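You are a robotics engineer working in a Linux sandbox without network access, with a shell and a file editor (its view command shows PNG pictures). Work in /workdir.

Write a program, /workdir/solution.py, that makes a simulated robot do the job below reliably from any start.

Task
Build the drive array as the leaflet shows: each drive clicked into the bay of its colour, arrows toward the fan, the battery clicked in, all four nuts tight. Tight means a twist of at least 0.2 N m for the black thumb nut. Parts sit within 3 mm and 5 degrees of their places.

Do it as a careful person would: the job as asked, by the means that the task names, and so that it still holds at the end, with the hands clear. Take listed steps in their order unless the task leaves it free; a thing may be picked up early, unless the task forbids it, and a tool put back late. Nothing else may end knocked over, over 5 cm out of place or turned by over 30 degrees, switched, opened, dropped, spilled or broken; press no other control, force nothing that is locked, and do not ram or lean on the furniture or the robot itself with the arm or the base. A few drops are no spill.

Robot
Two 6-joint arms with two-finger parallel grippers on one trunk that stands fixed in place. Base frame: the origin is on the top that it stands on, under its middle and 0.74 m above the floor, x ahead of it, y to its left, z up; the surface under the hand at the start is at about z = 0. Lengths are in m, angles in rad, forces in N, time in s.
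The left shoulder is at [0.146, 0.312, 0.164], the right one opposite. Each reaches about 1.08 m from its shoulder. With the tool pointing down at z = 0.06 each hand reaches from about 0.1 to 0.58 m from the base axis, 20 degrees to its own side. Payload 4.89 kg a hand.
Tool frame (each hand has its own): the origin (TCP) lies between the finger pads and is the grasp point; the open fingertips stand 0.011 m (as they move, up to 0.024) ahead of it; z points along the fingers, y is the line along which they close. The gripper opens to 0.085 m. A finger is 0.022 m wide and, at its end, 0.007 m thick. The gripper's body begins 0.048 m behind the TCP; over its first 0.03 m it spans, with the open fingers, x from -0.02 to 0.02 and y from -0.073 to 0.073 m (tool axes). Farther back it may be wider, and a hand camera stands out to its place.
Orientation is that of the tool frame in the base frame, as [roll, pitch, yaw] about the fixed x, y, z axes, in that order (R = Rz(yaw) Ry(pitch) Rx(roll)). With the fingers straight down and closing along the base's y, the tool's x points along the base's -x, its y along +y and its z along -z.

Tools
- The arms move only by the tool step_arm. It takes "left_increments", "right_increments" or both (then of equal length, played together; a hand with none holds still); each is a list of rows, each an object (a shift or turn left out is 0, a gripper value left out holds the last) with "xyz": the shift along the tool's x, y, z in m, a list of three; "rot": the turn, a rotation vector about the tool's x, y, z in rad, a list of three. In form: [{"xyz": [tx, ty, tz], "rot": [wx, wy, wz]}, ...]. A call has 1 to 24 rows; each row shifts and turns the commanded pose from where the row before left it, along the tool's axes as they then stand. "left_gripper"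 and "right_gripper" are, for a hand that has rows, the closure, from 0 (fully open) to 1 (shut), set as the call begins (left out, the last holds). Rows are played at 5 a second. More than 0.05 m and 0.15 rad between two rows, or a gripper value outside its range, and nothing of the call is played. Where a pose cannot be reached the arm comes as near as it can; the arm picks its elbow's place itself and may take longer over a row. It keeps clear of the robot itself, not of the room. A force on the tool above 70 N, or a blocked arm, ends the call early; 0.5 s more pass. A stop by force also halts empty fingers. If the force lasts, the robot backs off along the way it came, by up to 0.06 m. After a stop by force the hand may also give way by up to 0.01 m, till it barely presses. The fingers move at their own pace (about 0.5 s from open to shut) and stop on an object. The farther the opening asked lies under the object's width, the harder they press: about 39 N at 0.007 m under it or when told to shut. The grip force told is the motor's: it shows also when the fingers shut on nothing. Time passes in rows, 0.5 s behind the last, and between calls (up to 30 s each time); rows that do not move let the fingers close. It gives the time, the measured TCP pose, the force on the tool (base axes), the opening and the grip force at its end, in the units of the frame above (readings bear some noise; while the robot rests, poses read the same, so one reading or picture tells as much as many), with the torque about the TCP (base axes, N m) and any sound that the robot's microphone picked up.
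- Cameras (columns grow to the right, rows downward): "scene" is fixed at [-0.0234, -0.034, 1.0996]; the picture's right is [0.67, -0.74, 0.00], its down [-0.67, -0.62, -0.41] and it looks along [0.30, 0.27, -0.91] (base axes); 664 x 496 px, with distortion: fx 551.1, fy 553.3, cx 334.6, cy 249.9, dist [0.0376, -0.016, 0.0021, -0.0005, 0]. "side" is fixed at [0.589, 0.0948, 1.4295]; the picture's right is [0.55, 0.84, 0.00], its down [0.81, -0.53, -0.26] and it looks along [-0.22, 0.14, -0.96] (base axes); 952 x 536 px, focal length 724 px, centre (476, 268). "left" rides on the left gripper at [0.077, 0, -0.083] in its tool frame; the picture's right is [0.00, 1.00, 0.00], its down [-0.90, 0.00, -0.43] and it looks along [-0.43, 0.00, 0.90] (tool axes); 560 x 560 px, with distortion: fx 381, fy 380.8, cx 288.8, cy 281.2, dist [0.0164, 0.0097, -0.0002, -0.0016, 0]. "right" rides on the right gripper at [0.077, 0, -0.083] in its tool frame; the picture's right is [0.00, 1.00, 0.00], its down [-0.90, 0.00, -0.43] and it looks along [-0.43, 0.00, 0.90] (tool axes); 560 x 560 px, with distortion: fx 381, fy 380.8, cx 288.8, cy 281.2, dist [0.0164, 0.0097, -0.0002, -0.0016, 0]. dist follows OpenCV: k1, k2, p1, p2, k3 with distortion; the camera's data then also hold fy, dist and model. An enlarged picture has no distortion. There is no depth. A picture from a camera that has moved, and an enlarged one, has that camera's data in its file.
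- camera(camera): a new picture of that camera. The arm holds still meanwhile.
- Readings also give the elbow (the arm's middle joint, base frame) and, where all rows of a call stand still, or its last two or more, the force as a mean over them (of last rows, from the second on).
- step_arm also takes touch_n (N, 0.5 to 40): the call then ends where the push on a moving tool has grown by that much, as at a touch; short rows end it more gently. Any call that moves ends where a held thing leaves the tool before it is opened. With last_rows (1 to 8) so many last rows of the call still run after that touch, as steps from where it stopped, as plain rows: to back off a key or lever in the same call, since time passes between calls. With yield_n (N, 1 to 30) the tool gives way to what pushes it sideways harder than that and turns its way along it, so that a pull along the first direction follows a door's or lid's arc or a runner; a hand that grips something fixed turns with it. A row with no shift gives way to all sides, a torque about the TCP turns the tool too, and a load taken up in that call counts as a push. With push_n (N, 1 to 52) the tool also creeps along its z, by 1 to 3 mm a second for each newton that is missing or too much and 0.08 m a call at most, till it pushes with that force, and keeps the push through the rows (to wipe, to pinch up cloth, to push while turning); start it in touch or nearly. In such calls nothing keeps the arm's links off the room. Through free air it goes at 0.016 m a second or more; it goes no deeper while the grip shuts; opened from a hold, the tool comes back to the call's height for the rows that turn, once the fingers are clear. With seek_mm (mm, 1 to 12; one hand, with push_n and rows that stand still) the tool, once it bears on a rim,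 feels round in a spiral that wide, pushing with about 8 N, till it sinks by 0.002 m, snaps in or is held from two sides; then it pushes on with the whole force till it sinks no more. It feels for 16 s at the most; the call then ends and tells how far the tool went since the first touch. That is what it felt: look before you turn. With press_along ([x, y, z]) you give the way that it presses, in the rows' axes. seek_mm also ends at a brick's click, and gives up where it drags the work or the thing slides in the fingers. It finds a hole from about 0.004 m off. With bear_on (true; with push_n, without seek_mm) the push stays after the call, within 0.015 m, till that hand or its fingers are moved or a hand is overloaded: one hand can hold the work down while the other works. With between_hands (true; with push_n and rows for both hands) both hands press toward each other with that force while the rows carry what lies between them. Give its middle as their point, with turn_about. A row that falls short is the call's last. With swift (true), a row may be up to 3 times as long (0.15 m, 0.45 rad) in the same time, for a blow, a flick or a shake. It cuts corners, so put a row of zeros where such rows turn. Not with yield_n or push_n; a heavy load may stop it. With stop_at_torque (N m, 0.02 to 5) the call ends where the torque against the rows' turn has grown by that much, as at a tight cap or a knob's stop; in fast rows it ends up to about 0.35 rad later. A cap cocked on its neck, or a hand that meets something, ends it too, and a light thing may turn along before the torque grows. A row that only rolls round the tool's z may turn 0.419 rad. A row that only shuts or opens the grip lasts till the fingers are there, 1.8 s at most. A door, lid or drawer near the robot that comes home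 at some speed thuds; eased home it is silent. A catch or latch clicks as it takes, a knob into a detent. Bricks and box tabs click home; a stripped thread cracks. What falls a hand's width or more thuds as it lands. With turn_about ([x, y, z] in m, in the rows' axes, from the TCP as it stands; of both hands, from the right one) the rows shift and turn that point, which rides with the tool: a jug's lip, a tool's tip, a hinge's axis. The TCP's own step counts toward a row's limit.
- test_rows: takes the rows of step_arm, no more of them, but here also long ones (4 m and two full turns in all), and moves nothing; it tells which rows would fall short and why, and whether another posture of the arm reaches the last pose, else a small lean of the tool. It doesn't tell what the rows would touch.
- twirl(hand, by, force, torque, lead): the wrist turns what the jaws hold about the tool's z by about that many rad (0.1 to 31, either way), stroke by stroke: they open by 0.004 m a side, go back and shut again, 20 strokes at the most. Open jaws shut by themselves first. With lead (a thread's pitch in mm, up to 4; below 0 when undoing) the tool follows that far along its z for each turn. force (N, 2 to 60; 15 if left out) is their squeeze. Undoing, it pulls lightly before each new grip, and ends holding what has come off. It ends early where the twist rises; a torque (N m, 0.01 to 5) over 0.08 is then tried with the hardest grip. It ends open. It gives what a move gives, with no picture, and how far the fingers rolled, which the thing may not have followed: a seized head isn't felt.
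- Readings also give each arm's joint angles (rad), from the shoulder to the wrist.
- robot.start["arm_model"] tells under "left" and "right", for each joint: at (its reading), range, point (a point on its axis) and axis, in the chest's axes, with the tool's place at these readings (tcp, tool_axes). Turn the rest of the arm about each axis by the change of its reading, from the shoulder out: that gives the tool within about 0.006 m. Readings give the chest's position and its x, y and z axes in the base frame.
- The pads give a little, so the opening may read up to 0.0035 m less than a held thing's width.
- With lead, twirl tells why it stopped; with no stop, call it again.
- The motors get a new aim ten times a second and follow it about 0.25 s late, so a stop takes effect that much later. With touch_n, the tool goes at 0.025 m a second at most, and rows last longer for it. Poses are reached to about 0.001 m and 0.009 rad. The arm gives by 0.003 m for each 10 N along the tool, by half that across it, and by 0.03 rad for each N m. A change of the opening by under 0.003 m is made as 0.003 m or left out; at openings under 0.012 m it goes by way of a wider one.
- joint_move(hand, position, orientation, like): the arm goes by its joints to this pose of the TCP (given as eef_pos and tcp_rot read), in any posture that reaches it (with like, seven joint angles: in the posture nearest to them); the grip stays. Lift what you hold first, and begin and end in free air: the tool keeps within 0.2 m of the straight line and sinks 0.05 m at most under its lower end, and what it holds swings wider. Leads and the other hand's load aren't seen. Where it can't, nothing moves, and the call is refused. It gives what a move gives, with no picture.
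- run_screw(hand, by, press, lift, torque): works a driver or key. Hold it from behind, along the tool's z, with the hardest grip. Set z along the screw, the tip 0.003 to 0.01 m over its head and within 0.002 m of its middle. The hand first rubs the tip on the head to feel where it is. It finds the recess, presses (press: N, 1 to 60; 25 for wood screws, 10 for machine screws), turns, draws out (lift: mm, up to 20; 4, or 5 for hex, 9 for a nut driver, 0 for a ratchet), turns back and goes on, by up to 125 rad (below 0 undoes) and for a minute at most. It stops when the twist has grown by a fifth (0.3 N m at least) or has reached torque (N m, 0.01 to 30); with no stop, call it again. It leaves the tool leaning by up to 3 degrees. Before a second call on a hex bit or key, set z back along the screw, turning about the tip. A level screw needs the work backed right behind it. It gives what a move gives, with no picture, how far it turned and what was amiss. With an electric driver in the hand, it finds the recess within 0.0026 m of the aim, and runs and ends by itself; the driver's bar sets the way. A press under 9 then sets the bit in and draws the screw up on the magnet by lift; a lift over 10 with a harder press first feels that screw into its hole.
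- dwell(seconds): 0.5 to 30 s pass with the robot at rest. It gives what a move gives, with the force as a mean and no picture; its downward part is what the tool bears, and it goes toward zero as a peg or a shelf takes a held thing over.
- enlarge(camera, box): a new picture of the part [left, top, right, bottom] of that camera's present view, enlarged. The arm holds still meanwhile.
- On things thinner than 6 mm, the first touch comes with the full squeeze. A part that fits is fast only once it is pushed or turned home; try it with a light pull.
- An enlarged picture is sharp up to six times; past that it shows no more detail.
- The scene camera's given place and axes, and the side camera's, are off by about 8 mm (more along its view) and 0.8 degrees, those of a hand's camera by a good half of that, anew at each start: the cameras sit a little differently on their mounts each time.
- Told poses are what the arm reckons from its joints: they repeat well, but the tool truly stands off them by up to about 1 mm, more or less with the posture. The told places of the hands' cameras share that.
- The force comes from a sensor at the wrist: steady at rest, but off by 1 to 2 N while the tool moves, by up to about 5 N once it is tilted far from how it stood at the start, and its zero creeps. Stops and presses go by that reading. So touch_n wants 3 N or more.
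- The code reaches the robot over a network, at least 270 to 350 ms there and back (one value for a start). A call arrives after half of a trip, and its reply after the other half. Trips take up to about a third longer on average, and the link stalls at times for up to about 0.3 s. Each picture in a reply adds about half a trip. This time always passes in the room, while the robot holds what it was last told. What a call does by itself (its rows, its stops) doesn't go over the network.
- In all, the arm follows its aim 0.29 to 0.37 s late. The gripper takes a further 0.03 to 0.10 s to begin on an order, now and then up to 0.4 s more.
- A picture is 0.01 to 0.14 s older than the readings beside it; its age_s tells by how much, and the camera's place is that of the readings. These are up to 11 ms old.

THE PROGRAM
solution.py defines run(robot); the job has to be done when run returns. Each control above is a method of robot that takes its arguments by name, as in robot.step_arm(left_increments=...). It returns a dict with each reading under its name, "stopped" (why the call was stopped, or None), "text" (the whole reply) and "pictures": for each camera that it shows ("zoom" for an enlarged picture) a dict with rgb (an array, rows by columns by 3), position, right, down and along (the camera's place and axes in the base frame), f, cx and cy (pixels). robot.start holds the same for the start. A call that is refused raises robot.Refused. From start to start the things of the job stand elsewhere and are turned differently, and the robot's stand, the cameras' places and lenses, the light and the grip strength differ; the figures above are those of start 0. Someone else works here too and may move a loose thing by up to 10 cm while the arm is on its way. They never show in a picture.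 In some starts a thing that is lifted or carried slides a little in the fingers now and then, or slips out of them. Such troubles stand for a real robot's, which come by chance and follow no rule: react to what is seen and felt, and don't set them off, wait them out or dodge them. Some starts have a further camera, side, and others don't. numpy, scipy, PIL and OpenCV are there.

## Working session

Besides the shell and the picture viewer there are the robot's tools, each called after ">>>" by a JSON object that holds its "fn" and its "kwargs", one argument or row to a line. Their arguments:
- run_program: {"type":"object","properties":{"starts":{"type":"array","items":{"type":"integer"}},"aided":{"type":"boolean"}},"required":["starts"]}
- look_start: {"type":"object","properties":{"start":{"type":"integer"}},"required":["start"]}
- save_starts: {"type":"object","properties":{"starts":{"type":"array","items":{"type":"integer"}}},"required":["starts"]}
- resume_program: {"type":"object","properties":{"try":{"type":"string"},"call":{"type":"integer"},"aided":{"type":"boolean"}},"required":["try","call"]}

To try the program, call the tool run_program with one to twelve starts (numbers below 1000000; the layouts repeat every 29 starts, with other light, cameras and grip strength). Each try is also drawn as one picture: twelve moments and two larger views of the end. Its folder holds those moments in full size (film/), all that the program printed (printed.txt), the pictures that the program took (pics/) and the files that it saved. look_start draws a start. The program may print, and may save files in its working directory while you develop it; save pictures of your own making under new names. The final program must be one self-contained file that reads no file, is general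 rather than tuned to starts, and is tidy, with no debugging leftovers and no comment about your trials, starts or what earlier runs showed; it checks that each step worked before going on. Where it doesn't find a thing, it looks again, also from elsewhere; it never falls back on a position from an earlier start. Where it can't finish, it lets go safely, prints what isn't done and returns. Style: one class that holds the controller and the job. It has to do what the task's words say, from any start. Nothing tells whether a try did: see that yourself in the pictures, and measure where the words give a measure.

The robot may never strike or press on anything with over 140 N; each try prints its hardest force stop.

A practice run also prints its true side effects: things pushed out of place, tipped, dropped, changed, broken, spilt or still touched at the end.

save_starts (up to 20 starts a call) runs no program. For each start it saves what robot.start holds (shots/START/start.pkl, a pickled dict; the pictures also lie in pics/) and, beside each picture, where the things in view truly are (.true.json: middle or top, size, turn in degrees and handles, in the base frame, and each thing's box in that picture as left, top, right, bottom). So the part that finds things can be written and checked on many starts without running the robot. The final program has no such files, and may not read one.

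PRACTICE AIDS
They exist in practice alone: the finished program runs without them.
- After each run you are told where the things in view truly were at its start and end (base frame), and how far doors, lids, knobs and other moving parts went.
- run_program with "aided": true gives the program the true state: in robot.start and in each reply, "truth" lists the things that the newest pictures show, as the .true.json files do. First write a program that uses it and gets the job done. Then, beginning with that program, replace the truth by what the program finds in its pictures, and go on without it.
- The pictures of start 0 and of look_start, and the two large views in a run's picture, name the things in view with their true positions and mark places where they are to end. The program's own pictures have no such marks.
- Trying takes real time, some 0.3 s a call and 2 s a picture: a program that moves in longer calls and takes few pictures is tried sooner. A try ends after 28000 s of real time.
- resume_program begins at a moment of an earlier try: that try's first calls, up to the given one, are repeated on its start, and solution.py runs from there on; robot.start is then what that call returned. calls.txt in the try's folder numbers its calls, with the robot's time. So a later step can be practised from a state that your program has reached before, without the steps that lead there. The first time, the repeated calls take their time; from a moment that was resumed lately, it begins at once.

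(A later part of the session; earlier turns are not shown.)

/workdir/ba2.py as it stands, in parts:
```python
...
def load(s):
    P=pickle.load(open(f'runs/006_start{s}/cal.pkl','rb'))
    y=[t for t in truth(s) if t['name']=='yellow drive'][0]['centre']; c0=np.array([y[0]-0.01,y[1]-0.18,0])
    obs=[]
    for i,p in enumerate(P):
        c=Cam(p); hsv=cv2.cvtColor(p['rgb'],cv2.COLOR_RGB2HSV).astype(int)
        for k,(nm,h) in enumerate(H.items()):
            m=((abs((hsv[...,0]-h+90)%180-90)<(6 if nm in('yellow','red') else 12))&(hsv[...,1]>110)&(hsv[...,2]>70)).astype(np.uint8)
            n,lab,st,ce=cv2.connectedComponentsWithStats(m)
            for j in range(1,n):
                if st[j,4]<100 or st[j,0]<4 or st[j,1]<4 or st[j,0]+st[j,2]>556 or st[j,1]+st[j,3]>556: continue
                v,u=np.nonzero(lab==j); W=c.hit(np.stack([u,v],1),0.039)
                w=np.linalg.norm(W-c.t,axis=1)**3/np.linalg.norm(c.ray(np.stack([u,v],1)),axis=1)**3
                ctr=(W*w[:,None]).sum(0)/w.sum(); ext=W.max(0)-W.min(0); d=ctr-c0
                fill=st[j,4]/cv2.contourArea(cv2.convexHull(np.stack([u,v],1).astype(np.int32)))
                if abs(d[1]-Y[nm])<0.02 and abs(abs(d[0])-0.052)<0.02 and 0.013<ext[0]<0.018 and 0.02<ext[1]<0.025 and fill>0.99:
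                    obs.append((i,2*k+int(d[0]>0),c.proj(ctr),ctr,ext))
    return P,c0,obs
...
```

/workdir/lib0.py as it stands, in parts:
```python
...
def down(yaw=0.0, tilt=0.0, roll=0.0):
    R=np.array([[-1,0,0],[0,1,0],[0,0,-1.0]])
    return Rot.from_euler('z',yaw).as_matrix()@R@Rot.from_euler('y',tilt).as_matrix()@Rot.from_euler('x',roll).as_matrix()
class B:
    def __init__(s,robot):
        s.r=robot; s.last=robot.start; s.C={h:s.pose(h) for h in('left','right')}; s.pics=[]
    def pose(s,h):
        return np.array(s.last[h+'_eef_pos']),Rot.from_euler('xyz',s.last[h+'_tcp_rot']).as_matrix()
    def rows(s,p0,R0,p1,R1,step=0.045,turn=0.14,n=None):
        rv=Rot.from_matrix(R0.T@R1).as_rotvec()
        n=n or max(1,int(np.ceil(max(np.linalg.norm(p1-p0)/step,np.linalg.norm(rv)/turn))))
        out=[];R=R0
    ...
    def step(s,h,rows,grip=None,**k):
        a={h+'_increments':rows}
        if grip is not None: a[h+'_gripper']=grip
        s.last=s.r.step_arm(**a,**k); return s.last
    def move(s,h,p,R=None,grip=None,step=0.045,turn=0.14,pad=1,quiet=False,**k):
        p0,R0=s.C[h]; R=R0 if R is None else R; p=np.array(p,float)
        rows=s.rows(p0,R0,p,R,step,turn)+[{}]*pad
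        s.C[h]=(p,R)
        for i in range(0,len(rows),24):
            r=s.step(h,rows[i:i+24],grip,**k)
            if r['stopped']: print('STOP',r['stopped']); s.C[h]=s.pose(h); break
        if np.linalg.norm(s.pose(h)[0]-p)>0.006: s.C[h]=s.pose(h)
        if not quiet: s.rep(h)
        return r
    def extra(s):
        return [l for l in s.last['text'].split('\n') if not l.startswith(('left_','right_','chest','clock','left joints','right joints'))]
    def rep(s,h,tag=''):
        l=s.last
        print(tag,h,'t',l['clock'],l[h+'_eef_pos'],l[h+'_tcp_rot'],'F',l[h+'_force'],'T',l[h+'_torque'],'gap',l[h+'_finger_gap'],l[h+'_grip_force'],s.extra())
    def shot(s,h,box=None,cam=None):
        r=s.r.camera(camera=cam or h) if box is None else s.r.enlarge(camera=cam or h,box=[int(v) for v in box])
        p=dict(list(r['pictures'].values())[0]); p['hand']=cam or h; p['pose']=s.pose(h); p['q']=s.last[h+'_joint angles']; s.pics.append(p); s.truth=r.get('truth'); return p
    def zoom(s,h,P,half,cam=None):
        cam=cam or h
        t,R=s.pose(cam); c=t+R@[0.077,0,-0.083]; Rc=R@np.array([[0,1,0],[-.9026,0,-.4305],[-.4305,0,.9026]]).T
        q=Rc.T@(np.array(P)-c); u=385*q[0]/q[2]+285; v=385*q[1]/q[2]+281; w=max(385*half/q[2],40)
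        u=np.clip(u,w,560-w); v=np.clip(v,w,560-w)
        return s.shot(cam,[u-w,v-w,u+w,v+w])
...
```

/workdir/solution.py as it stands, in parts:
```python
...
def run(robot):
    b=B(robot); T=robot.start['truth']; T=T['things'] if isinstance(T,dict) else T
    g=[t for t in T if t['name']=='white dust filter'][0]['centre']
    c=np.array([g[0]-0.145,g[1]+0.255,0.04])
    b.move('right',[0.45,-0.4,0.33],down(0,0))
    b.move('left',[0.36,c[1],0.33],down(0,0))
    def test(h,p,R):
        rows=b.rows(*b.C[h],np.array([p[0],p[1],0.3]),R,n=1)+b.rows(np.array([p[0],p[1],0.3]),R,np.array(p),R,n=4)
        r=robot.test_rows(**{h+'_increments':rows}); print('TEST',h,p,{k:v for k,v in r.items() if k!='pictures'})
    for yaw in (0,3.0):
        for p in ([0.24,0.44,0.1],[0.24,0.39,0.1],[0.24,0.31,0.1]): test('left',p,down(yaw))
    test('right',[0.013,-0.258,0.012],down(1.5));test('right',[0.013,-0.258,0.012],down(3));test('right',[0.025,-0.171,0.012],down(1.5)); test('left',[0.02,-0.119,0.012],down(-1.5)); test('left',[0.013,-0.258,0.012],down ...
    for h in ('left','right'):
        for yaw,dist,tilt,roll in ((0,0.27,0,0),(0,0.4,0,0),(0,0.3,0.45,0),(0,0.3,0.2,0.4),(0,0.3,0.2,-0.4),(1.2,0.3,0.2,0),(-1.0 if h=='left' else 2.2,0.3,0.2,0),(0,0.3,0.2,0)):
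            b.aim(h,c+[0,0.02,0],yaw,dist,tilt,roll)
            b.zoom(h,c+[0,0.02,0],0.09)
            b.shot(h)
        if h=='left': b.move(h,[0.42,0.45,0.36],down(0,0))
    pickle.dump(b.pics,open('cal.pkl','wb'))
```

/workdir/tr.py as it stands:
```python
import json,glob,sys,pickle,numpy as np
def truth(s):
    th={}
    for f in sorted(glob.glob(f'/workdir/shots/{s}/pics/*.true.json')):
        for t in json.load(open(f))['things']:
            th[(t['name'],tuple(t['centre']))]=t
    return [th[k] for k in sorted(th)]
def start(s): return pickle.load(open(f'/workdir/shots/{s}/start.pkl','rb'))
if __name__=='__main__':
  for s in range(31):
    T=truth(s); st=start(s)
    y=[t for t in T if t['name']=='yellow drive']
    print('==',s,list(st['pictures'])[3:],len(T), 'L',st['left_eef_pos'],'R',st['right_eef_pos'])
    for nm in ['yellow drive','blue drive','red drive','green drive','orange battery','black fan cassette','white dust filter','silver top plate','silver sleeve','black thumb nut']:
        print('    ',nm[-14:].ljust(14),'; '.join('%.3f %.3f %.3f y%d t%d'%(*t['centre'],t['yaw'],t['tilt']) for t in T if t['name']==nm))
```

View /workdir/v/a.png

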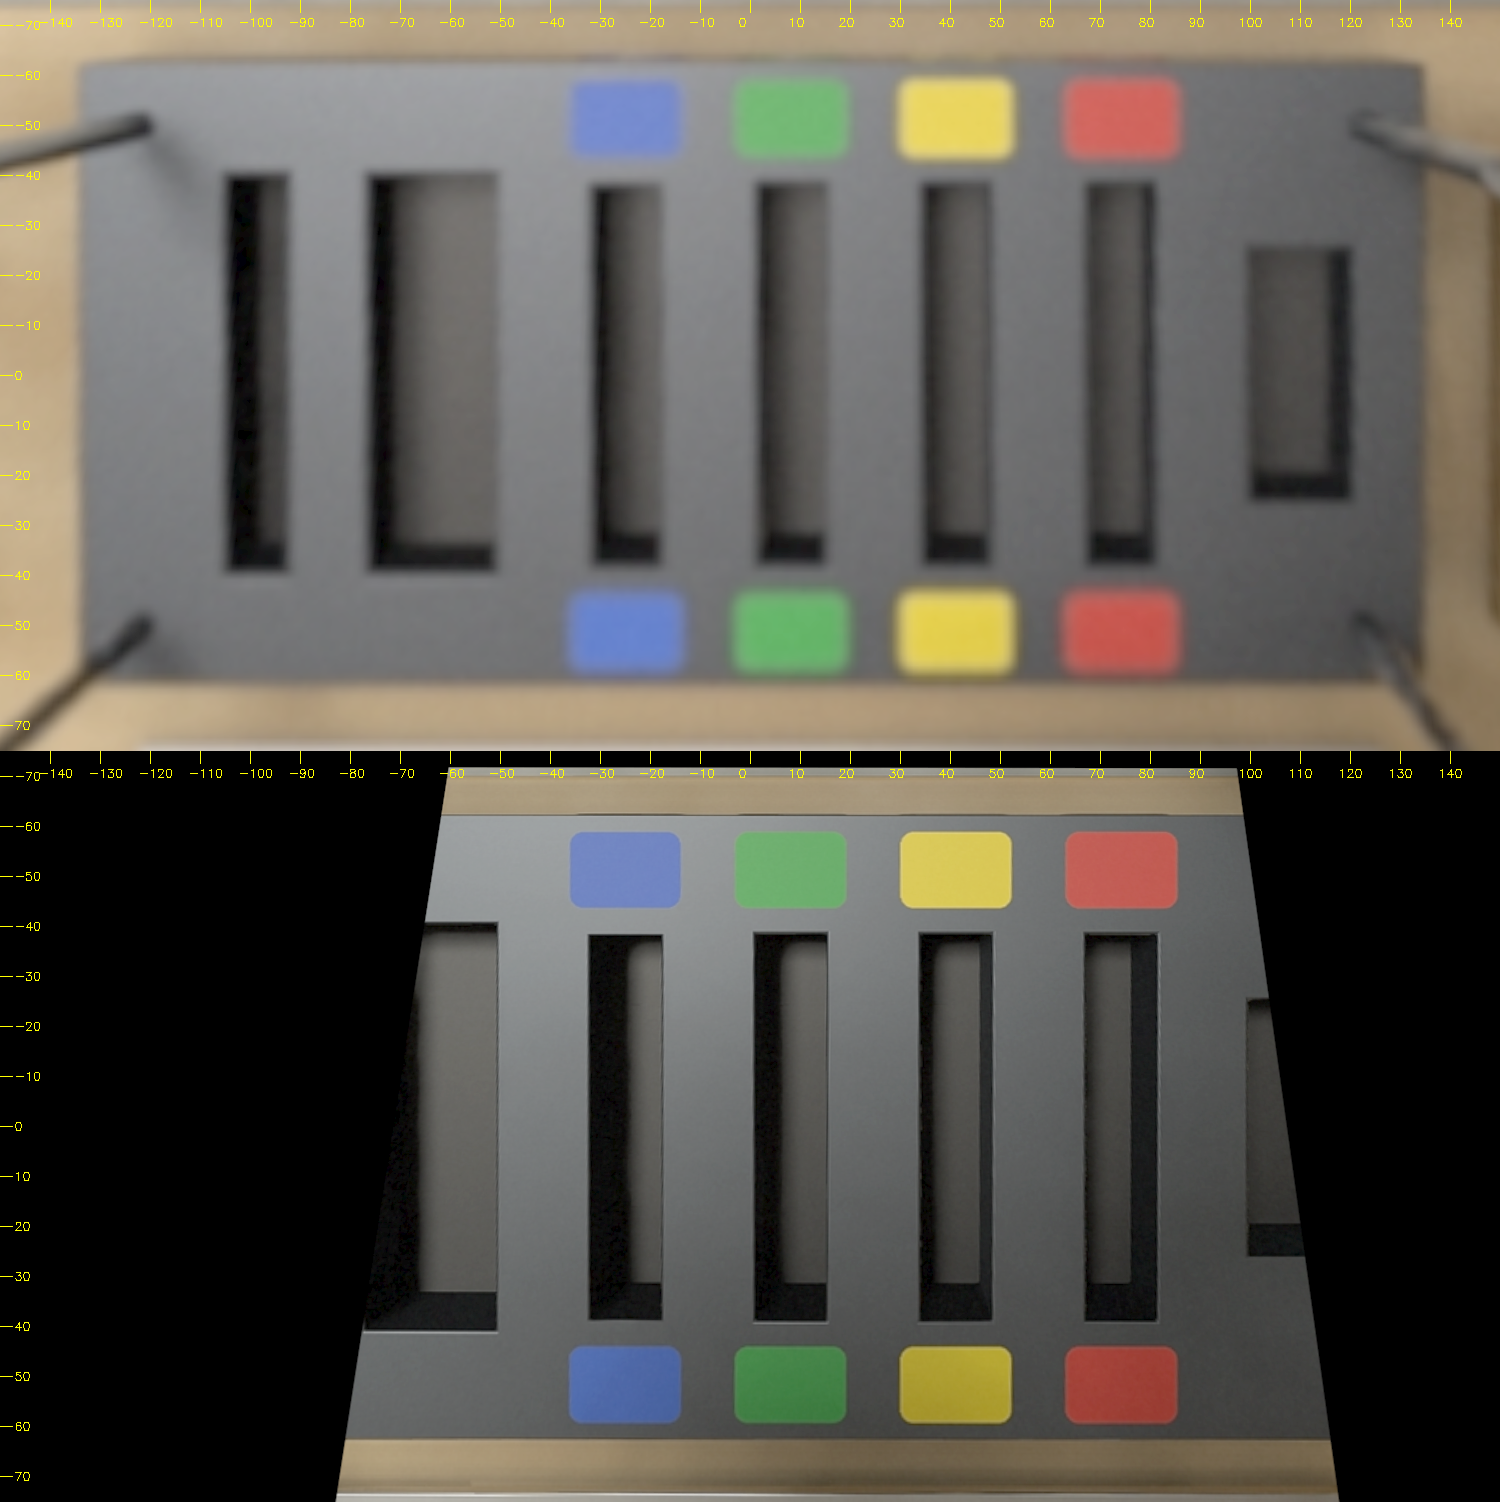

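```bash
cd /workdir
python3 - <<'E'
s=open('lib0.py').read()
s=s.replace("print(tag,h,'t'","log(tag,h,'t'").replace("print('STOP',r['stopped'])","log('STOP',r['stopped'])").replace("class B:","LOG=open('log.txt','w')\ndef log(*a): print(*a,file=LOG,flush=True)\nclass B:")
s=s.replace("'T',l[h+'_torque'],","").replace("'right joints')","'right joints','head pan')")
open('lib0.py','w').write(s)
E
cat > e5.py <<'E'
def run(robot):
    b=B(robot); T=robot.start['truth']; h='right'
    def th(n): return [t for t in T if t['name']==n]
    g=th('white dust filter')[0]['centre']
    c=np.array([g[0]-0.1475,g[1]+0.255,0.045])
    def cl(gap): return 1-gap/0.085
    def tru(n):
        robot.camera(camera='scene') if False else None
        log('TRUTH',[(t['centre'],t['yaw'],t['tilt']) for t in b.truth if t['name']==n])
    b.move('left',[0.45,0.40,0.40],down(0,0)); b.move('left',[0.47,0.42,0.62],down(0,0))
    b.move(h,[0.35,-0.1,0.28],down(1.5,0)); b.move(h,[0.28,0.1,0.26],down(3.14159,0))
    def slab(name,sy,high=0.235):
        t=th(name)[0]; p=np.array(t['centre']); w,_,H=t['size']; log('=====',name)
        yaw=(np.radians(t['yaw'])+np.pi/2)%np.pi
        if yaw<0.6: yaw+=np.pi
        R=down(yaw); zg=p[2]+H/2-0.02+0.0245; L=zg-0.009
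        b.move(h,[p[0],p[1],high],R,grip=cl(w+0.014))
        b.move(h,[p[0],p[1],zg+0.03],R); b.move(h,[p[0],p[1],zg],R,touch_n=6)
        b.move(h,[p[0],p[1],zg],R,grip=1,pad=2); b.shot(h)
        b.move(h,[p[0],p[1],min(high,zg+0.12)],R)
        R=down(np.pi); q=c+[0,sy,0]
        b.move(h,[q[0],q[1],0.265],R); b.move(h,q+[0,0,L+0.004],R,pad=2); b.shot(h); b.zoom(h,q+[0.03,0,0],0.025)
        r=b.move(h,q+[0,0,L-0.006],R,touch_n=4,step=0.002)
        if r['stopped']:
            b.step(h,[{}]*3,push_n=10,seek_mm=4); b.rep(h,'seek'); b.C[h]=b.pose(h)
        p=b.C[h][0]
        b.move(h,[p[0],p[1],L+0.045-0.035],touch_n=4,step=0.003)
        for i in range(5):
            p=b.C[h][0]; b.move(h,p-[0,0,0.002],pad=2)
            if b.last[h+'_force'][2]>26: break
        b.shot(h); tru(name)
        p=b.pose(h)[0]; b.move(h,b.C[h][0]+[0,0,0.005])
        b.move(h,b.C[h][0],grip=cl(w+0.008)); b.move(h,[p[0],p[1],0.25]); b.shot(h); tru(name)
    slab('orange battery',0.110,0.26)
    slab('yellow drive',0.041,0.26); slab('blue drive',-0.025,0.26)
    slab('black fan cassette',-0.064,0.26)
    for k,t in enumerate(th('silver sleeve')):
        log('===== sleeve'); p=np.array(t['centre']); R=down(np.pi/2); zg=0.095-0.02+0.0245; L=zg-0.009
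        q=c+[(-0.05,0.05)[k//2],(0.122,-0.122)[k%2],0]
        b.move(h,[p[0],p[1],0.27],R,grip=cl(0.03)); b.move(h,[p[0],p[1],zg+0.03],R); b.move(h,[p[0],p[1],zg],R,touch_n=6)
        b.move(h,[p[0],p[1],zg],R,grip=1,pad=2); b.move(h,[p[0],p[1],0.27],R)
        b.move(h,[q[0],q[1],0.27]); b.move(h,[q[0],q[1],0.156+L],pad=2); b.zoom(h,[q[0],q[1],0.15],0.02)
        r=b.move(h,[q[0],q[1],0.135+L],touch_n=4,step=0.002)
        if r['stopped']:
            b.step(h,[{}]*3,push_n=6,seek_mm=4); b.rep(h,'seek'); b.C[h]=b.pose(h)
        p=b.C[h][0]; b.move(h,[p[0],p[1],0.04+L],touch_n=5,step=0.01)
        b.move(h,b.C[h][0],grip=cl(0.026)); b.move(h,[p[0],p[1],0.27]); b.shot(h); tru('silver sleeve')
    log('===== plate'); p=np.array(th('silver top plate')[0]['centre'])-[0.0005,0,0]; zg=0.049-0.02+0.0245; L=zg-0.009
    b.move(h,[p[0],p[1],0.25],R,grip=cl(0.04)); b.shot(h); b.move(h,[p[0],p[1],zg+0.03],R); b.move(h,[p[0],p[1],zg],R,touch_n=6)
    b.move(h,[p[0],p[1],zg],R,grip=1,pad=2); b.shot(h); b.move(h,[p[0],p[1],0.22],R); b.shot(h)
    b.move(h,[c[0],c[1],0.22]); b.move(h,[c[0],c[1],0.156+L],pad=2); b.shot(h); tru('silver top plate')
    r=b.move(h,[c[0],c[1],0.135+L],touch_n=4,step=0.002)
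    if r['stopped']:
        b.step(h,[{}]*3,push_n=6,seek_mm=4); b.rep(h,'seek'); b.C[h]=b.pose(h)
    p=b.C[h][0]; b.move(h,[p[0],p[1],0.125+L],touch_n=5,step=0.003)
    b.move(h,b.C[h][0],grip=cl(0.04)); b.move(h,[p[0],p[1],0.27]); b.shot(h); tru('silver top plate')
    for k,t in enumerate([t for t in th('black thumb nut') if t['centre'][0]>0.2 and t['tilt']==0][:2]):
        log('===== nut'); p=np.array(t['centre']); zg=p[2]-0.008+0.003+0.024; L=0.027; R=down(np.pi/2)
        q=c+[(-0.05,0.05)[k],-0.122,0]
        b.move(h,[p[0],p[1],0.25],R,grip=cl(0.042)); b.move(h,[p[0],p[1],zg+0.05],R,pad=2); b.zoom(h,p,0.02); b.move(h,[p[0],p[1],zg],R,touch_n=6)
        b.move(h,[p[0],p[1],zg],R,grip=1,pad=2); b.move(h,[p[0],p[1],0.23],R)
        b.move(h,[q[0],q[1],0.23]); b.move(h,[q[0],q[1],0.156+L],pad=2); b.shot(h); b.zoom(h,[q[0],q[1],0.15],0.025)
        r=b.move(h,[q[0],q[1],0.135+L],touch_n=4,step=0.002); b.zoom(h,[q[0],q[1],0.15],0.025); tru('black thumb nut')
        for j in range(6):
            b.last=robot.twirl(hand=h,by=(6.28,31)[j>0],lead=1.0,torque=0.3); b.rep(h,'twirl'); b.C[h]=b.pose(h)
            b.shot(h); tru('black thumb nut')
            if 'twist' in b.last['text'] or 'tight' in b.last['text']: break
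        p=b.pose(h)[0]; b.move(h,[p[0],p[1],0.25]); b.shot(h); tru('black thumb nut')
E
cat lib0.py e5.py > solution.py
```

```text
(no output)
```

>>> {"fn": "run_program", "kwargs": {
  "starts": [1],
  "aided": true
}}

```text
start 1: the program ran to its end; ended at 563 s after 210 calls; force stops 0; side effects: none; picture: runs/007_start1/film.png
truly, at the start (base frame, m): black fan cassette middle [0.375, -0.105, 0.058], turned -90.0 degrees; white dust filter middle [0.375, -0.165, 0.062], turned -90.0 degrees; silver top plate middle [0.378, 0.09, 0.029], turned -90.0 degrees; silver sleeve middle [0.195, -0.1, 0.052], turned -90.0 degrees; silver sleeve middle [0.195, -0.155, 0.052], turned -90.0 degrees; silver sleeve middle [0.26, -0.1, 0.052], turned -90.0 degrees; silver sleeve middle [0.26, -0.155, 0.052], turned -90.0 degrees; red drive middle [0.24, 0.35, 0.061], turned -90.0 degrees; yellow drive middle [0.24, 0.27, 0.061], turned -90.0 degrees; green drive middle [0.24, 0.39, 0.061], turned -90.0 degrees; blue drive middle [0.24, 0.31, 0.061], turned -90.0 degrees; orange battery middle [0.349, 0.346, 0.045], turned 162.0 degrees; black thumb nut middle [0.098, -0.119, 0.008], turned -149.0 degrees; black thumb nut middle [0.423, -0.229, 0.017], turned 137.0 degrees; black thumb nut middle [0.241, -0.228, 0.017], turned -116.0 degrees; black thumb nut middle [0.303, -0.238, 0.017], turned -73.0 degrees
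truly, at the end (base frame, m): black fan cassette middle [0.227, 0.026, 0.068], turned -90.0 degrees; white dust filter middle [0.375, -0.165, 0.062], turned -90.0 degrees; silver top plate middle [0.227, 0.091, 0.151], turned -90.0 degrees; silver sleeve middle [0.18, 0.162, 0.088], turned -90.0 degrees; silver sleeve middle [0.177, -0.032, 0.088], turned -90.0 degrees; silver sleeve middle [0.278, 0.212, 0.088], turned -90.0 degrees; silver sleeve middle [0.276, -0.032, 0.088], turned -90.0 degrees; red drive middle [0.24, 0.35, 0.061], turned -90.0 degrees; yellow drive middle [0.227, 0.131, 0.071], turned -90.0 degrees; green drive middle [0.24, 0.39, 0.061], turned -90.0 degrees; blue drive middle [0.227, 0.065, 0.071], turned -90.0 degrees; orange battery middle [0.228, 0.2, 0.065], turned -90.0 degrees; black thumb nut middle [0.098, -0.119, 0.008], turned -149.0 degrees; black thumb nut middle [0.136, -0.242, 0.013], turned -65.0 degrees; black thumb nut middle [0.277, -0.032, 0.143], turned -141.0 degrees; black thumb nut middle [0.303, -0.238, 0.017], turned -73.0 degrees
```

```bash
cd /workdir; cat > lg.sh <<'E'
sed -e 's/ right t / /; s/ left t / L /' -e 's/\] \[-\?3\.1[34][0-9]*, -\?0\.0[0-9]*, /] y/' -e 's/ \[\]$//' "$1"
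E
bash lg.sh runs/007*/log.txt | awk '/===== orange/,/===== blue/' | cut -c1-250
```

```text
===== orange battery
 15.5 [0.3496, 0.3465, 0.26] y-1.886] F [-0.2, 0.3, 0.5] gap 0.034 0.1
 17.5 [0.3499, 0.3461, 0.1152] y-1.885] F [0.0, -0.3, 0.3] gap 0.034 0.1
 19.9 [0.3496, 0.3462, 0.0851] y-1.885] F [0.3, 0.0, 0.3] gap 0.034 0.0
 21.7 [0.3495, 0.3462, 0.0851] y-1.885] F [-0.4, 0.3, 0.7] gap 0.02 40.7
 24.0 [0.35, 0.3466, 0.2054] y-1.885] F [0.1, 0.4, -1.0] gap 0.02 40.9
 28.0 [0.2276, 0.2006, 0.2646] y-0.007] F [0.3, 0.7, -0.9] gap 0.02 40.6
 30.1 [0.2282, 0.2, 0.1248] y0.002] F [-0.2, -0.1, -0.8] gap 0.02 40.9
 33.5 [0.228, 0.2001, 0.1149] y0.002] F [-0.2, 0.3, -0.7] gap 0.02 41.1
STOP stopped in row 4 (right hand): the force on the tool changed by as much as was asked; the commanded pose now lies on the row's line, as far along as the tool got
 35.1 [0.2277, 0.2005, 0.1098] y0.002] F [0.3, 1.0, -4.2] gap 0.02 41.1 ["stopped in row 4 (right hand): the force on the tool changed by as much as was asked; the commanded pose now lies on the row's line, as far along as the tool got"]
 36.7 [0.2276, 0.2008, 0.1111] y0.002] F [-0.7, -0.5, 3.1] gap 0.02 41.0
 38.2 [0.2276, 0.2007, 0.1103] y0.002] F [-0.5, -0.4, 4.8] gap 0.02 40.8
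 39.9 [0.2275, 0.2007, 0.1066] y0.002] F [-1.1, -0.7, 2.5] gap 0.02 40.8
 41.5 [0.2277, 0.2006, 0.1047] y0.002] F [-0.8, -0.4, 3.3] gap 0.02 40.7
 43.1 [0.2276, 0.2006, 0.104] y0.002] F [-1.1, -1.0, 6.1] gap 0.02 40.9
TRUTH [([0.228, 0.2, 0.064], -90.0, 1)]
 45.0 [0.2276, 0.2005, 0.1043] y0.002] F [0.4, 0.4, -4.7] gap 0.02 40.7
 46.6 [0.2273, 0.2006, 0.1059] y0.002] F [-0.2, 0.1, -0.1] gap 0.0281 0.1
 48.6 [0.2269, 0.2008, 0.2514] y0.002] F [-0.3, 0.1, 0.4] gap 0.0281 0.1
TRUTH [([0.228, 0.2, 0.065], -90.0, 0)]
===== yellow drive
 50.3 [0.2334, 0.2331, 0.2562] y0.002] F [0.0, -0.5, 0.0] gap 0.0281 0.1 ['right hand out of reach, approached as far as the arm can: row 1 (row 1: the arm would meet the other arm; short by 0.003 m and 0.0 rad)']
 52.1 [0.2398, 0.2697, 0.1474] y-0.007] F [0.2, 0.5, 0.2] gap 0.0281 0.0
 54.5 [0.2403, 0.2696, 0.1171] y-0.007] F [-0.2, 0.4, 0.2] gap 0.0281 0.1
 56.4 [0.2402, 0.2696, 0.1173] y-0.007] F [-0.4, 0.9, 0.6] gap 0.0132 40.7
 58.7 [0.2404, 0.2694, 0.2376] y-0.007] F [0.2, 0.2, -1.1] gap 0.0132 41.1
 60.7 [0.2268, 0.1303, 0.2651] y-0.007] F [0.5, 0.8, -0.6] gap 0.0132 40.8
 62.6 [0.2271, 0.1307, 0.1574] y-0.007] F [-0.2, 0.2, -0.1] gap 0.0132 40.7
STOP stopped in row 6 (right hand): the force on the tool changed by as much as was asked; the commanded pose now lies on the row's line, as far along as the tool got
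 65.7 [0.2276, 0.1306, 0.1516] y-0.007] F [0.8, 0.8, -1.2] gap 0.0127 40.4 ["stopped in row 6 (right hand): the force on the tool changed by as much as was asked; the commanded pose now lies on the row's line, as far along as the tool got"]
seek 84.8 [0.2279, 0.1311, 0.1284] y0.007] F [1.4, 0.2, 6.6] gap 0.0127 40.6 ['the right tool went since the first touch: [0.0, 0.0001, -0.0005]']
STOP stopped in row 3 (right hand): the force on the tool changed by as much as was asked; the commanded pose now lies on the row's line, as far along as the tool got
 86.2 [0.2274, 0.1308, 0.1285] y0.007] F [1.3, -0.1, 0.6] gap 0.0127 40.3 ["stopped in row 3 (right hand): the force on the tool changed by as much as was asked; the commanded pose now lies on the row's line, as far along as the tool got"]
 87.8 [0.2275, 0.1309, 0.1284] y0.007] F [1.7, -0.1, 4.0] gap 0.0127 40.7
 89.3 [0.2275, 0.1306, 0.1284] y0.007] F [2.0, 0.4, 8.6] gap 0.0127 41.0
 90.9 [0.2274, 0.1312, 0.1282] y0.007] F [1.6, -0.9, 13.5] gap 0.0127 40.8
 92.5 [0.228, 0.1312, 0.1273] y0.007] F [3.7, 0.3, 13.5] gap 0.0127 40.5 ['heard: snap']
 94.1 [0.2281, 0.1312, 0.1273] y0.007] F [1.1, -1.7, 20.6] gap 0.0127 41.0
TRUTH [([0.228, 0.131, 0.071], -90.0, 0)]
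 95.9 [0.2281, 0.1312, 0.1273] y0.007] F [2.6, 1.2, 8.8] gap 0.0127 40.7
 98.3 [0.2281, 0.1312, 0.1273] y0.007] F [-0.2, 0.0, 0.4] gap 0.0213 0.0
 100.1 [0.2274, 0.1297, 0.2426] y0.007] F [0.3, 0.0, -0.1] gap 0.0213 0.0
TRUTH [([0.228, 0.131, 0.071], -90.0, 0)]
===== blue drive
```

```bash
cd /workdir; cat > lg.sh <<'E'
sed -e 's/ right t / /; s/ left t / L /' -e 's/\] \[-\?3\.1[34][0-9]*, -\?0\.0[0-9]*, /] y/' -e 's/ \[\]$//' -e '/^STOP/d' -e 's/(right hand): the force on the tool changed by as much as was asked; the commanded pose now lies on the row.s line, as far along as the tool got/TOUCH/' -e 's/, / /g' "$1"
E
bash lg.sh runs/007*/log.txt | awk '/===== blue/,/xxxx/' | cut -c1-330 | awk '/=====/{n=0} {n++; if(n==1||n>7||/TOUCH|reach|heard/)print}'
```

```text
===== blue drive
 102.4 [0.2357 0.2459 0.2538] y0.0] F [0.1 -0.4 0.5] gap 0.0273 0.1 ['right hand out of reach approached as far as the arm can: row 4 (row 4: the arm would meet the other arm; short by 0.029 m and 0.0 rad)']
 110.7 [0.2403 0.31 0.233] y-0.002] F [-0.1 0.3 -0.6] gap 0.0127 40.7 ['right hand out of reach approached as far as the arm can: row 3 (row 3: the arm would meet the other arm; short by 0.005 m and 0.0 rad)']
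 115.0 [0.2279 0.0652 0.1527] y-0.002] F [-0.3 0.3 -0.8] gap 0.0127 40.6
 118.4 [0.2278 0.0652 0.1429] y-0.002] F [0.2 0.4 -0.8] gap 0.0127 41.2
 120.6 [0.2283 0.0657 0.1299] y-0.002] F [0.5 0.5 1.5] gap 0.0127 40.8 ["stopped in row 7 TOUCH"]
 122.2 [0.2284 0.0658 0.1298] y-0.002] F [-0.1 -0.5 5.4] gap 0.0127 41.0
 123.8 [0.2286 0.066 0.1297] y0.0] F [-0.5 -0.5 10.7] gap 0.0127 41.2
 125.3 [0.2289 0.0656 0.1295] y-0.002] F [-1.0 -0.1 12.6] gap 0.0127 40.6
 126.9 [0.2285 0.0654 0.1285] y0.0] F [-2.7 -3.8 18.4] gap 0.0127 40.8 ['heard: snap']
 128.4 [0.2285 0.0655 0.1285] y0.0] F [-3.3 -5.0 23.3] gap 0.0127 41.0
TRUTH [([0.228 0.065 0.071] -90.0 0)]
 130.3 [0.2285 0.0655 0.1285] y0.0] F [-1.7 -2.3 10.7] gap 0.0127 40.3
 132.3 [0.2283 0.0653 0.1284] y0.0] F [-0.2 0.5 0.1] gap 0.0213 0.1
 134.1 [0.2284 0.065 0.2432] y0.0] F [-0.2 0.5 -0.3] gap 0.0213 0.0
TRUTH [([0.228 0.065 0.071] -90.0 0)]
===== black fan cassette
 149.3 [0.2272 0.0268 0.1514] y0.0] F [0.0 0.0 -0.8] gap 0.0248 41.4
 152.7 [0.2269 0.0265 0.1412] y0.0] F [0.4 0.3 -1.0] gap 0.0248 40.4
 155.3 [0.227 0.0266 0.1214] y0.0] F [-0.1 0.3 0.8] gap 0.0248 40.9 ["stopped in row 9 TOUCH"]
 156.9 [0.2271 0.0267 0.1213] y0.0] F [-1.0 -0.7 5.6] gap 0.0248 40.7
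 158.5 [0.2272 0.0268 0.1213] y0.0] F [-0.8 -1.1 8.4] gap 0.0248 41.3
 160.0 [0.2273 0.027 0.1213] y0.0] F [-1.5 -1.9 13.6] gap 0.0248 40.5
 161.6 [0.2275 0.0268 0.1212] y0.0] F [-2.7 -1.5 18.2] gap 0.0248 40.7
 163.2 [0.2275 0.0274 0.1211] y0.0] F [-0.8 -3.1 23.2] gap 0.0248 40.6
TRUTH [([0.228 0.027 0.068] -90.0 0)]
 165.1 [0.2275 0.0271 0.1211] y0.0] F [0.9 -0.4 12.5] gap 0.0248 40.8
 167.9 [0.2274 0.0271 0.1212] y0.0] F [0.1 0.5 0.0] gap 0.0332 0.0
 169.7 [0.2276 0.0272 0.242] y0.0] F [-0.1 0.3 0.0] gap 0.0332 0.0
TRUTH [([0.228 0.027 0.068] -90.0 0)]
===== sleeve
 184.4 [0.1797 0.1606 0.2687] y-1.567] F [-0.1 0.3 -0.2] gap 0.0159 40.9 ['right hand out of reach approached as far as the arm can: row 6 (row 6: the arm would meet the other arm; short by 0.007 m and 0.0 rad)']
 185.6 [0.1797 0.1604 0.2695] y-1.567] F [-0.6 -0.2 -0.2] gap 0.0159 41.3 ['right hand out of reach approached as far as the arm can: row 1 (row 1: the arm would meet the other arm; short by 0.028 m and 0.0 rad)']
 195.0 [0.1795 0.1616 0.2683] y-1.567] F [0.2 0.2 0.0] gap 0.0159 40.9
 201.6 [0.1797 0.1622 0.1355] y-1.567] F [0.2 0.0 0.8] gap 0.0159 41.0 ["stopped in row 15 TOUCH"]
 203.2 [0.1797 0.1622 0.1354] y-1.567] F [0.0 0.3 0.2] gap 0.0257 0.0
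 205.0 [0.1795 0.1611 0.2699] y-1.567] F [0.1 0.1 -0.4] gap 0.0257 0.0
TRUTH [([0.18 0.162 0.088] -90.0 0) ([0.195 -0.155 0.052] -90.0 0) ([0.26 -0.1 0.052] -90.0 0) ([0.26 -0.155 0.052] -90.0 0)]
===== sleeve
 219.7 [0.1773 -0.0325 0.2467] y-1.567] F [-0.3 0.3 0.4] gap 0.0159 40.9
 223.6 [0.1775 -0.0325 0.2254] y-1.567] F [-1.0 0.5 0.1] gap 0.0159 40.7
 228.5 [0.1776 -0.0321 0.1354] y-1.569] F [0.1 0.2 1.5] gap 0.0159 40.5 ["stopped in row 11 TOUCH"]
 230.1 [0.1776 -0.0321 0.1353] y-1.569] F [-0.2 -0.1 0.4] gap 0.0257 0.0
 231.8 [0.1771 -0.0324 0.27] y-1.569] F [0.0 0.6 -0.2] gap 0.0257 0.1
TRUTH [([0.18 0.162 0.088] -90.0 0) ([0.178 -0.032 0.088] -90.0 0) ([0.26 -0.1 0.052] -90.0 0) ([0.26 -0.155 0.052] -90.0 0)]
===== sleeve
 246.4 [0.2772 0.2124 0.2463] y-1.569] F [-0.7 0.2 -0.1] gap 0.0159 40.9
 250.3 [0.277 0.2125 0.2247] y-1.569] F [-0.4 0.1 0.4] gap 0.0159 40.8
 255.2 [0.2774 0.2123 0.1353] y-1.569] F [-0.5 0.4 0.4] gap 0.0159 40.5 ["stopped in row 11 TOUCH"]
 257.2 [0.2773 0.2123 0.1353] y-1.569] F [-0.4 0.2 0.2] gap 0.0257 0.1
 258.9 [0.2774 0.2119 0.2698] y-1.569] F [0.0 0.6 0.2] gap 0.0257 0.1
TRUTH [([0.18 0.162 0.088] -90.0 0) ([0.178 -0.032 0.088] -90.0 0) ([0.278 0.212 0.088] -90.0 0) ([0.26 -0.155 0.052] -90.0 0)]
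===== sleeve
 274.1 [0.2775 -0.0324 0.2463] y-1.569] F [-0.2 0.6 -0.2] gap 0.0159 40.6
 278.0 [0.2774 -0.032 0.2256] y-1.569] F [0.1 0.1 -0.1] gap 0.0159 41.3
 282.9 [0.2778 -0.0321 0.1351] y-1.569] F [0.3 0.6 1.5] gap 0.0159 41.0 ["stopped in row 11 TOUCH"]
 284.5 [0.2777 -0.0321 0.1351] y-1.569] F [0.1 0.5 0.6] gap 0.0257 0.1
 286.3 [0.2771 -0.0315 0.2698] y-1.569] F [-0.1 0.4 0.4] gap 0.0257 0.1
TRUTH [([0.18 0.162 0.088] -90.0 0) ([0.178 -0.032 0.088] -90.0 0) ([0.278 0.212 0.088] -90.0 0) ([0.278 -0.031 0.088] -90.0 0)]
===== plate
 302.2 [0.2276 0.0903 0.2002] y-1.569] F [-0.5 0.2 -3.0] gap 0.0159 40.8
TRUTH [([0.228 0.091 0.176] -90.0 0)]
 306.1 [0.2276 0.0904 0.1793] y-1.569] F [-0.4 0.5 -3.4] gap 0.0159 40.6
 307.8 [0.2276 0.0907 0.1757] y-1.569] F [-0.5 -0.2 -2.7] gap 0.0159 41.2 ["stopped in row 4 TOUCH"]
 309.3 [0.2277 0.0906 0.1757] y-1.569] F [-0.3 -0.2 -0.2] gap 0.0405 0.1
 311.1 [0.2272 0.0896 0.2699] y-1.569] F [-0.1 0.7 -0.2] gap 0.0405 0.0
TRUTH [([0.228 0.091 0.151] -90.0 0)]
===== nut
 328.7 [0.1771 -0.0331 0.1836] y-1.569] F [-0.5 0.2 0.4] gap 0.0273 40.7
 332.4 [0.1774 -0.0332 0.1714] y-1.569] F [0.4 -0.3 -0.3] gap 0.0273 40.9 ["stopped in row 9 TOUCH"]
TRUTH [([0.098 -0.119 0.008] -149.0 0) ([0.178 -0.031 0.153] 137.0 2) ([0.241 -0.228 0.017] -116.0 0) ([0.303 -0.238 0.017] -73.0 0)]
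twirl 354.4 [0.1777 -0.0329 0.1698] y-1.745] F [-0.5 0.3 0.2] gap 0.0 32.8 ['heard: thud' 'fingers rolled: 3.316' 'strokes: 2' 'stopped: the grip shut on nothing']
TRUTH [([0.098 -0.119 0.008] -149.0 0) ([0.136 -0.242 0.013] -65.0 90) ([0.241 -0.228 0.017] -116.0 0) ([0.303 -0.238 0.017] -73.0 0)]
twirl 357.4 [0.1777 -0.0329 0.1698] y-1.745] F [-0.4 0.4 0.3] gap 0.0 32.3 ['fingers rolled: 0.0' 'strokes: 0' 'stopped: the jaws are shut and hold nothing']
TRUTH [([0.098 -0.119 0.008] -149.0 0) ([0.136 -0.242 0.013] -65.0 90) ([0.241 -0.228 0.017] -116.0 0) ([0.303 -0.238 0.017] -73.0 0)]
twirl 360.4 [0.1777 -0.0329 0.1698] y-1.745] F [-0.3 0.3 0.5] gap 0.0 33.3 ['fingers rolled: 0.0' 'strokes: 0' 'stopped: the jaws are shut and hold nothing']
TRUTH [([0.098 -0.119 0.008] -149.0 0) ([0.136 -0.242 0.013] -65.0 90) ([0.241 -0.228 0.017] -116.0 0) ([0.303 -0.238 0.017] -73.0 0)]
twirl 363.3 [0.1777 -0.0329 0.1698] y-1.745] F [-0.4 0.3 0.3] gap 0.0 33.5 ['fingers rolled: 0.0' 'strokes: 0' 'stopped: the jaws are shut and hold nothing']
TRUTH [([0.098 -0.119 0.008] -149.0 0) ([0.136 -0.242 0.013] -65.0 90) ([0.241 -0.228 0.017] -116.0 0) ([0.303 -0.238 0.017] -73.0 0)]
twirl 366.3 [0.1777 -0.0329 0.1698] y-1.745] F [-0.3 0.1 0.7] gap 0.0 32.7 ['fingers rolled: 0.0' 'strokes: 0' 'stopped: the jaws are shut and hold nothing']
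TRUTH [([0.098 -0.119 0.008] -149.0 0) ([0.136 -0.242 0.013] -65.0 90) ([0.241 -0.228 0.017] -116.0 0) ([0.303 -0.238 0.017] -73.0 0)]
twirl 369.3 [0.1777 -0.0329 0.1698] y-1.745] F [-0.2 0.5 0.2] gap 0.0 33.3 ['fingers rolled: 0.0' 'strokes: 0' 'stopped: the jaws are shut and hold nothing']
TRUTH [([0.098 -0.119 0.008] -149.0 0) ([0.136 -0.242 0.013] -65.0 90) ([0.241 -0.228 0.017] -116.0 0) ([0.303 -0.238 0.017] -73.0 0)]
 371.4 [0.1774 -0.0331 0.2498] y-1.745] F [-0.3 0.9 -0.1] gap 0.0 32.3
TRUTH [([0.098 -0.119 0.008] -149.0 0) ([0.136 -0.242 0.013] -65.0 90) ([0.241 -0.228 0.017] -116.0 0) ([0.303 -0.238 0.017] -73.0 0)]
===== nut
 387.8 [0.2769 -0.0321 0.1834] y-1.569] F [-0.6 -0.1 0.3] gap 0.0251 40.6
 391.9 [0.2774 -0.0323 0.1665] y-1.571] F [-0.1 0.5 1.1] gap 0.0251 40.4 ["stopped in row 11 TOUCH"]
TRUTH [([0.098 -0.119 0.008] -149.0 0) ([0.136 -0.242 0.013] -65.0 90) ([0.277 -0.032 0.149] -114.0 0) ([0.303 -0.238 0.017] -73.0 0)]
twirl 412.8 [0.2773 -0.0319 0.1663] y1.575] F [-0.2 0.4 0.2] gap 0.0381 0.1 ['fingers rolled: 6.283' 'strokes: 3']
TRUTH [([0.098 -0.119 0.008] -149.0 0) ([0.136 -0.242 0.013] -65.0 90) ([0.277 -0.032 0.148] -113.0 0) ([0.303 -0.238 0.017] -73.0 0)]
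twirl 476.4 [0.2769 -0.032 0.1639] y1.227] F [-0.2 1.0 0.1] gap 0.0381 0.1 ['fingers rolled: 16.057' 'strokes: 6']
TRUTH [([0.098 -0.119 0.008] -149.0 0) ([0.136 -0.242 0.013] -65.0 90) ([0.277 -0.032 0.145] 48.0 0) ([0.303 -0.238 0.017] -73.0 0)]
twirl 539.5 [0.2766 -0.0318 0.162] y1.236] F [0.1 0.3 -0.2] gap 0.0381 0.0 ['fingers rolled: 15.708' 'strokes: 6']
TRUTH [([0.098 -0.119 0.008] -149.0 0) ([0.136 -0.242 0.013] -65.0 90) ([0.277 -0.032 0.143] -131.0 0) ([0.303 -0.238 0.017] -73.0 0)]
twirl 560.0 [0.2766 -0.0318 0.162] y-2.053] F [-0.1 1.1 0.0] gap 0.0381 0.0 ['fingers rolled: 0.017' 'strokes: 2' 'stopped: the twist at the wrist rose to the torque asked for']
TRUTH [([0.098 -0.119 0.008] -149.0 0) ([0.136 -0.242 0.013] -65.0 90) ([0.277 -0.032 0.143] -141.0 0) ([0.303 -0.238 0.017] -73.0 0)]
 562.1 [0.2766 -0.0318 0.2506] y-2.054] F [0.3 0.3 -0.2] gap 0.0381 0.0
TRUTH [([0.098 -0.119 0.008] -149.0 0) ([0.136 -0.242 0.013] -65.0 90) ([0.277 -0.032 0.143] -141.0 0) ([0.303 -0.238 0.017] -73.0 0)]
```

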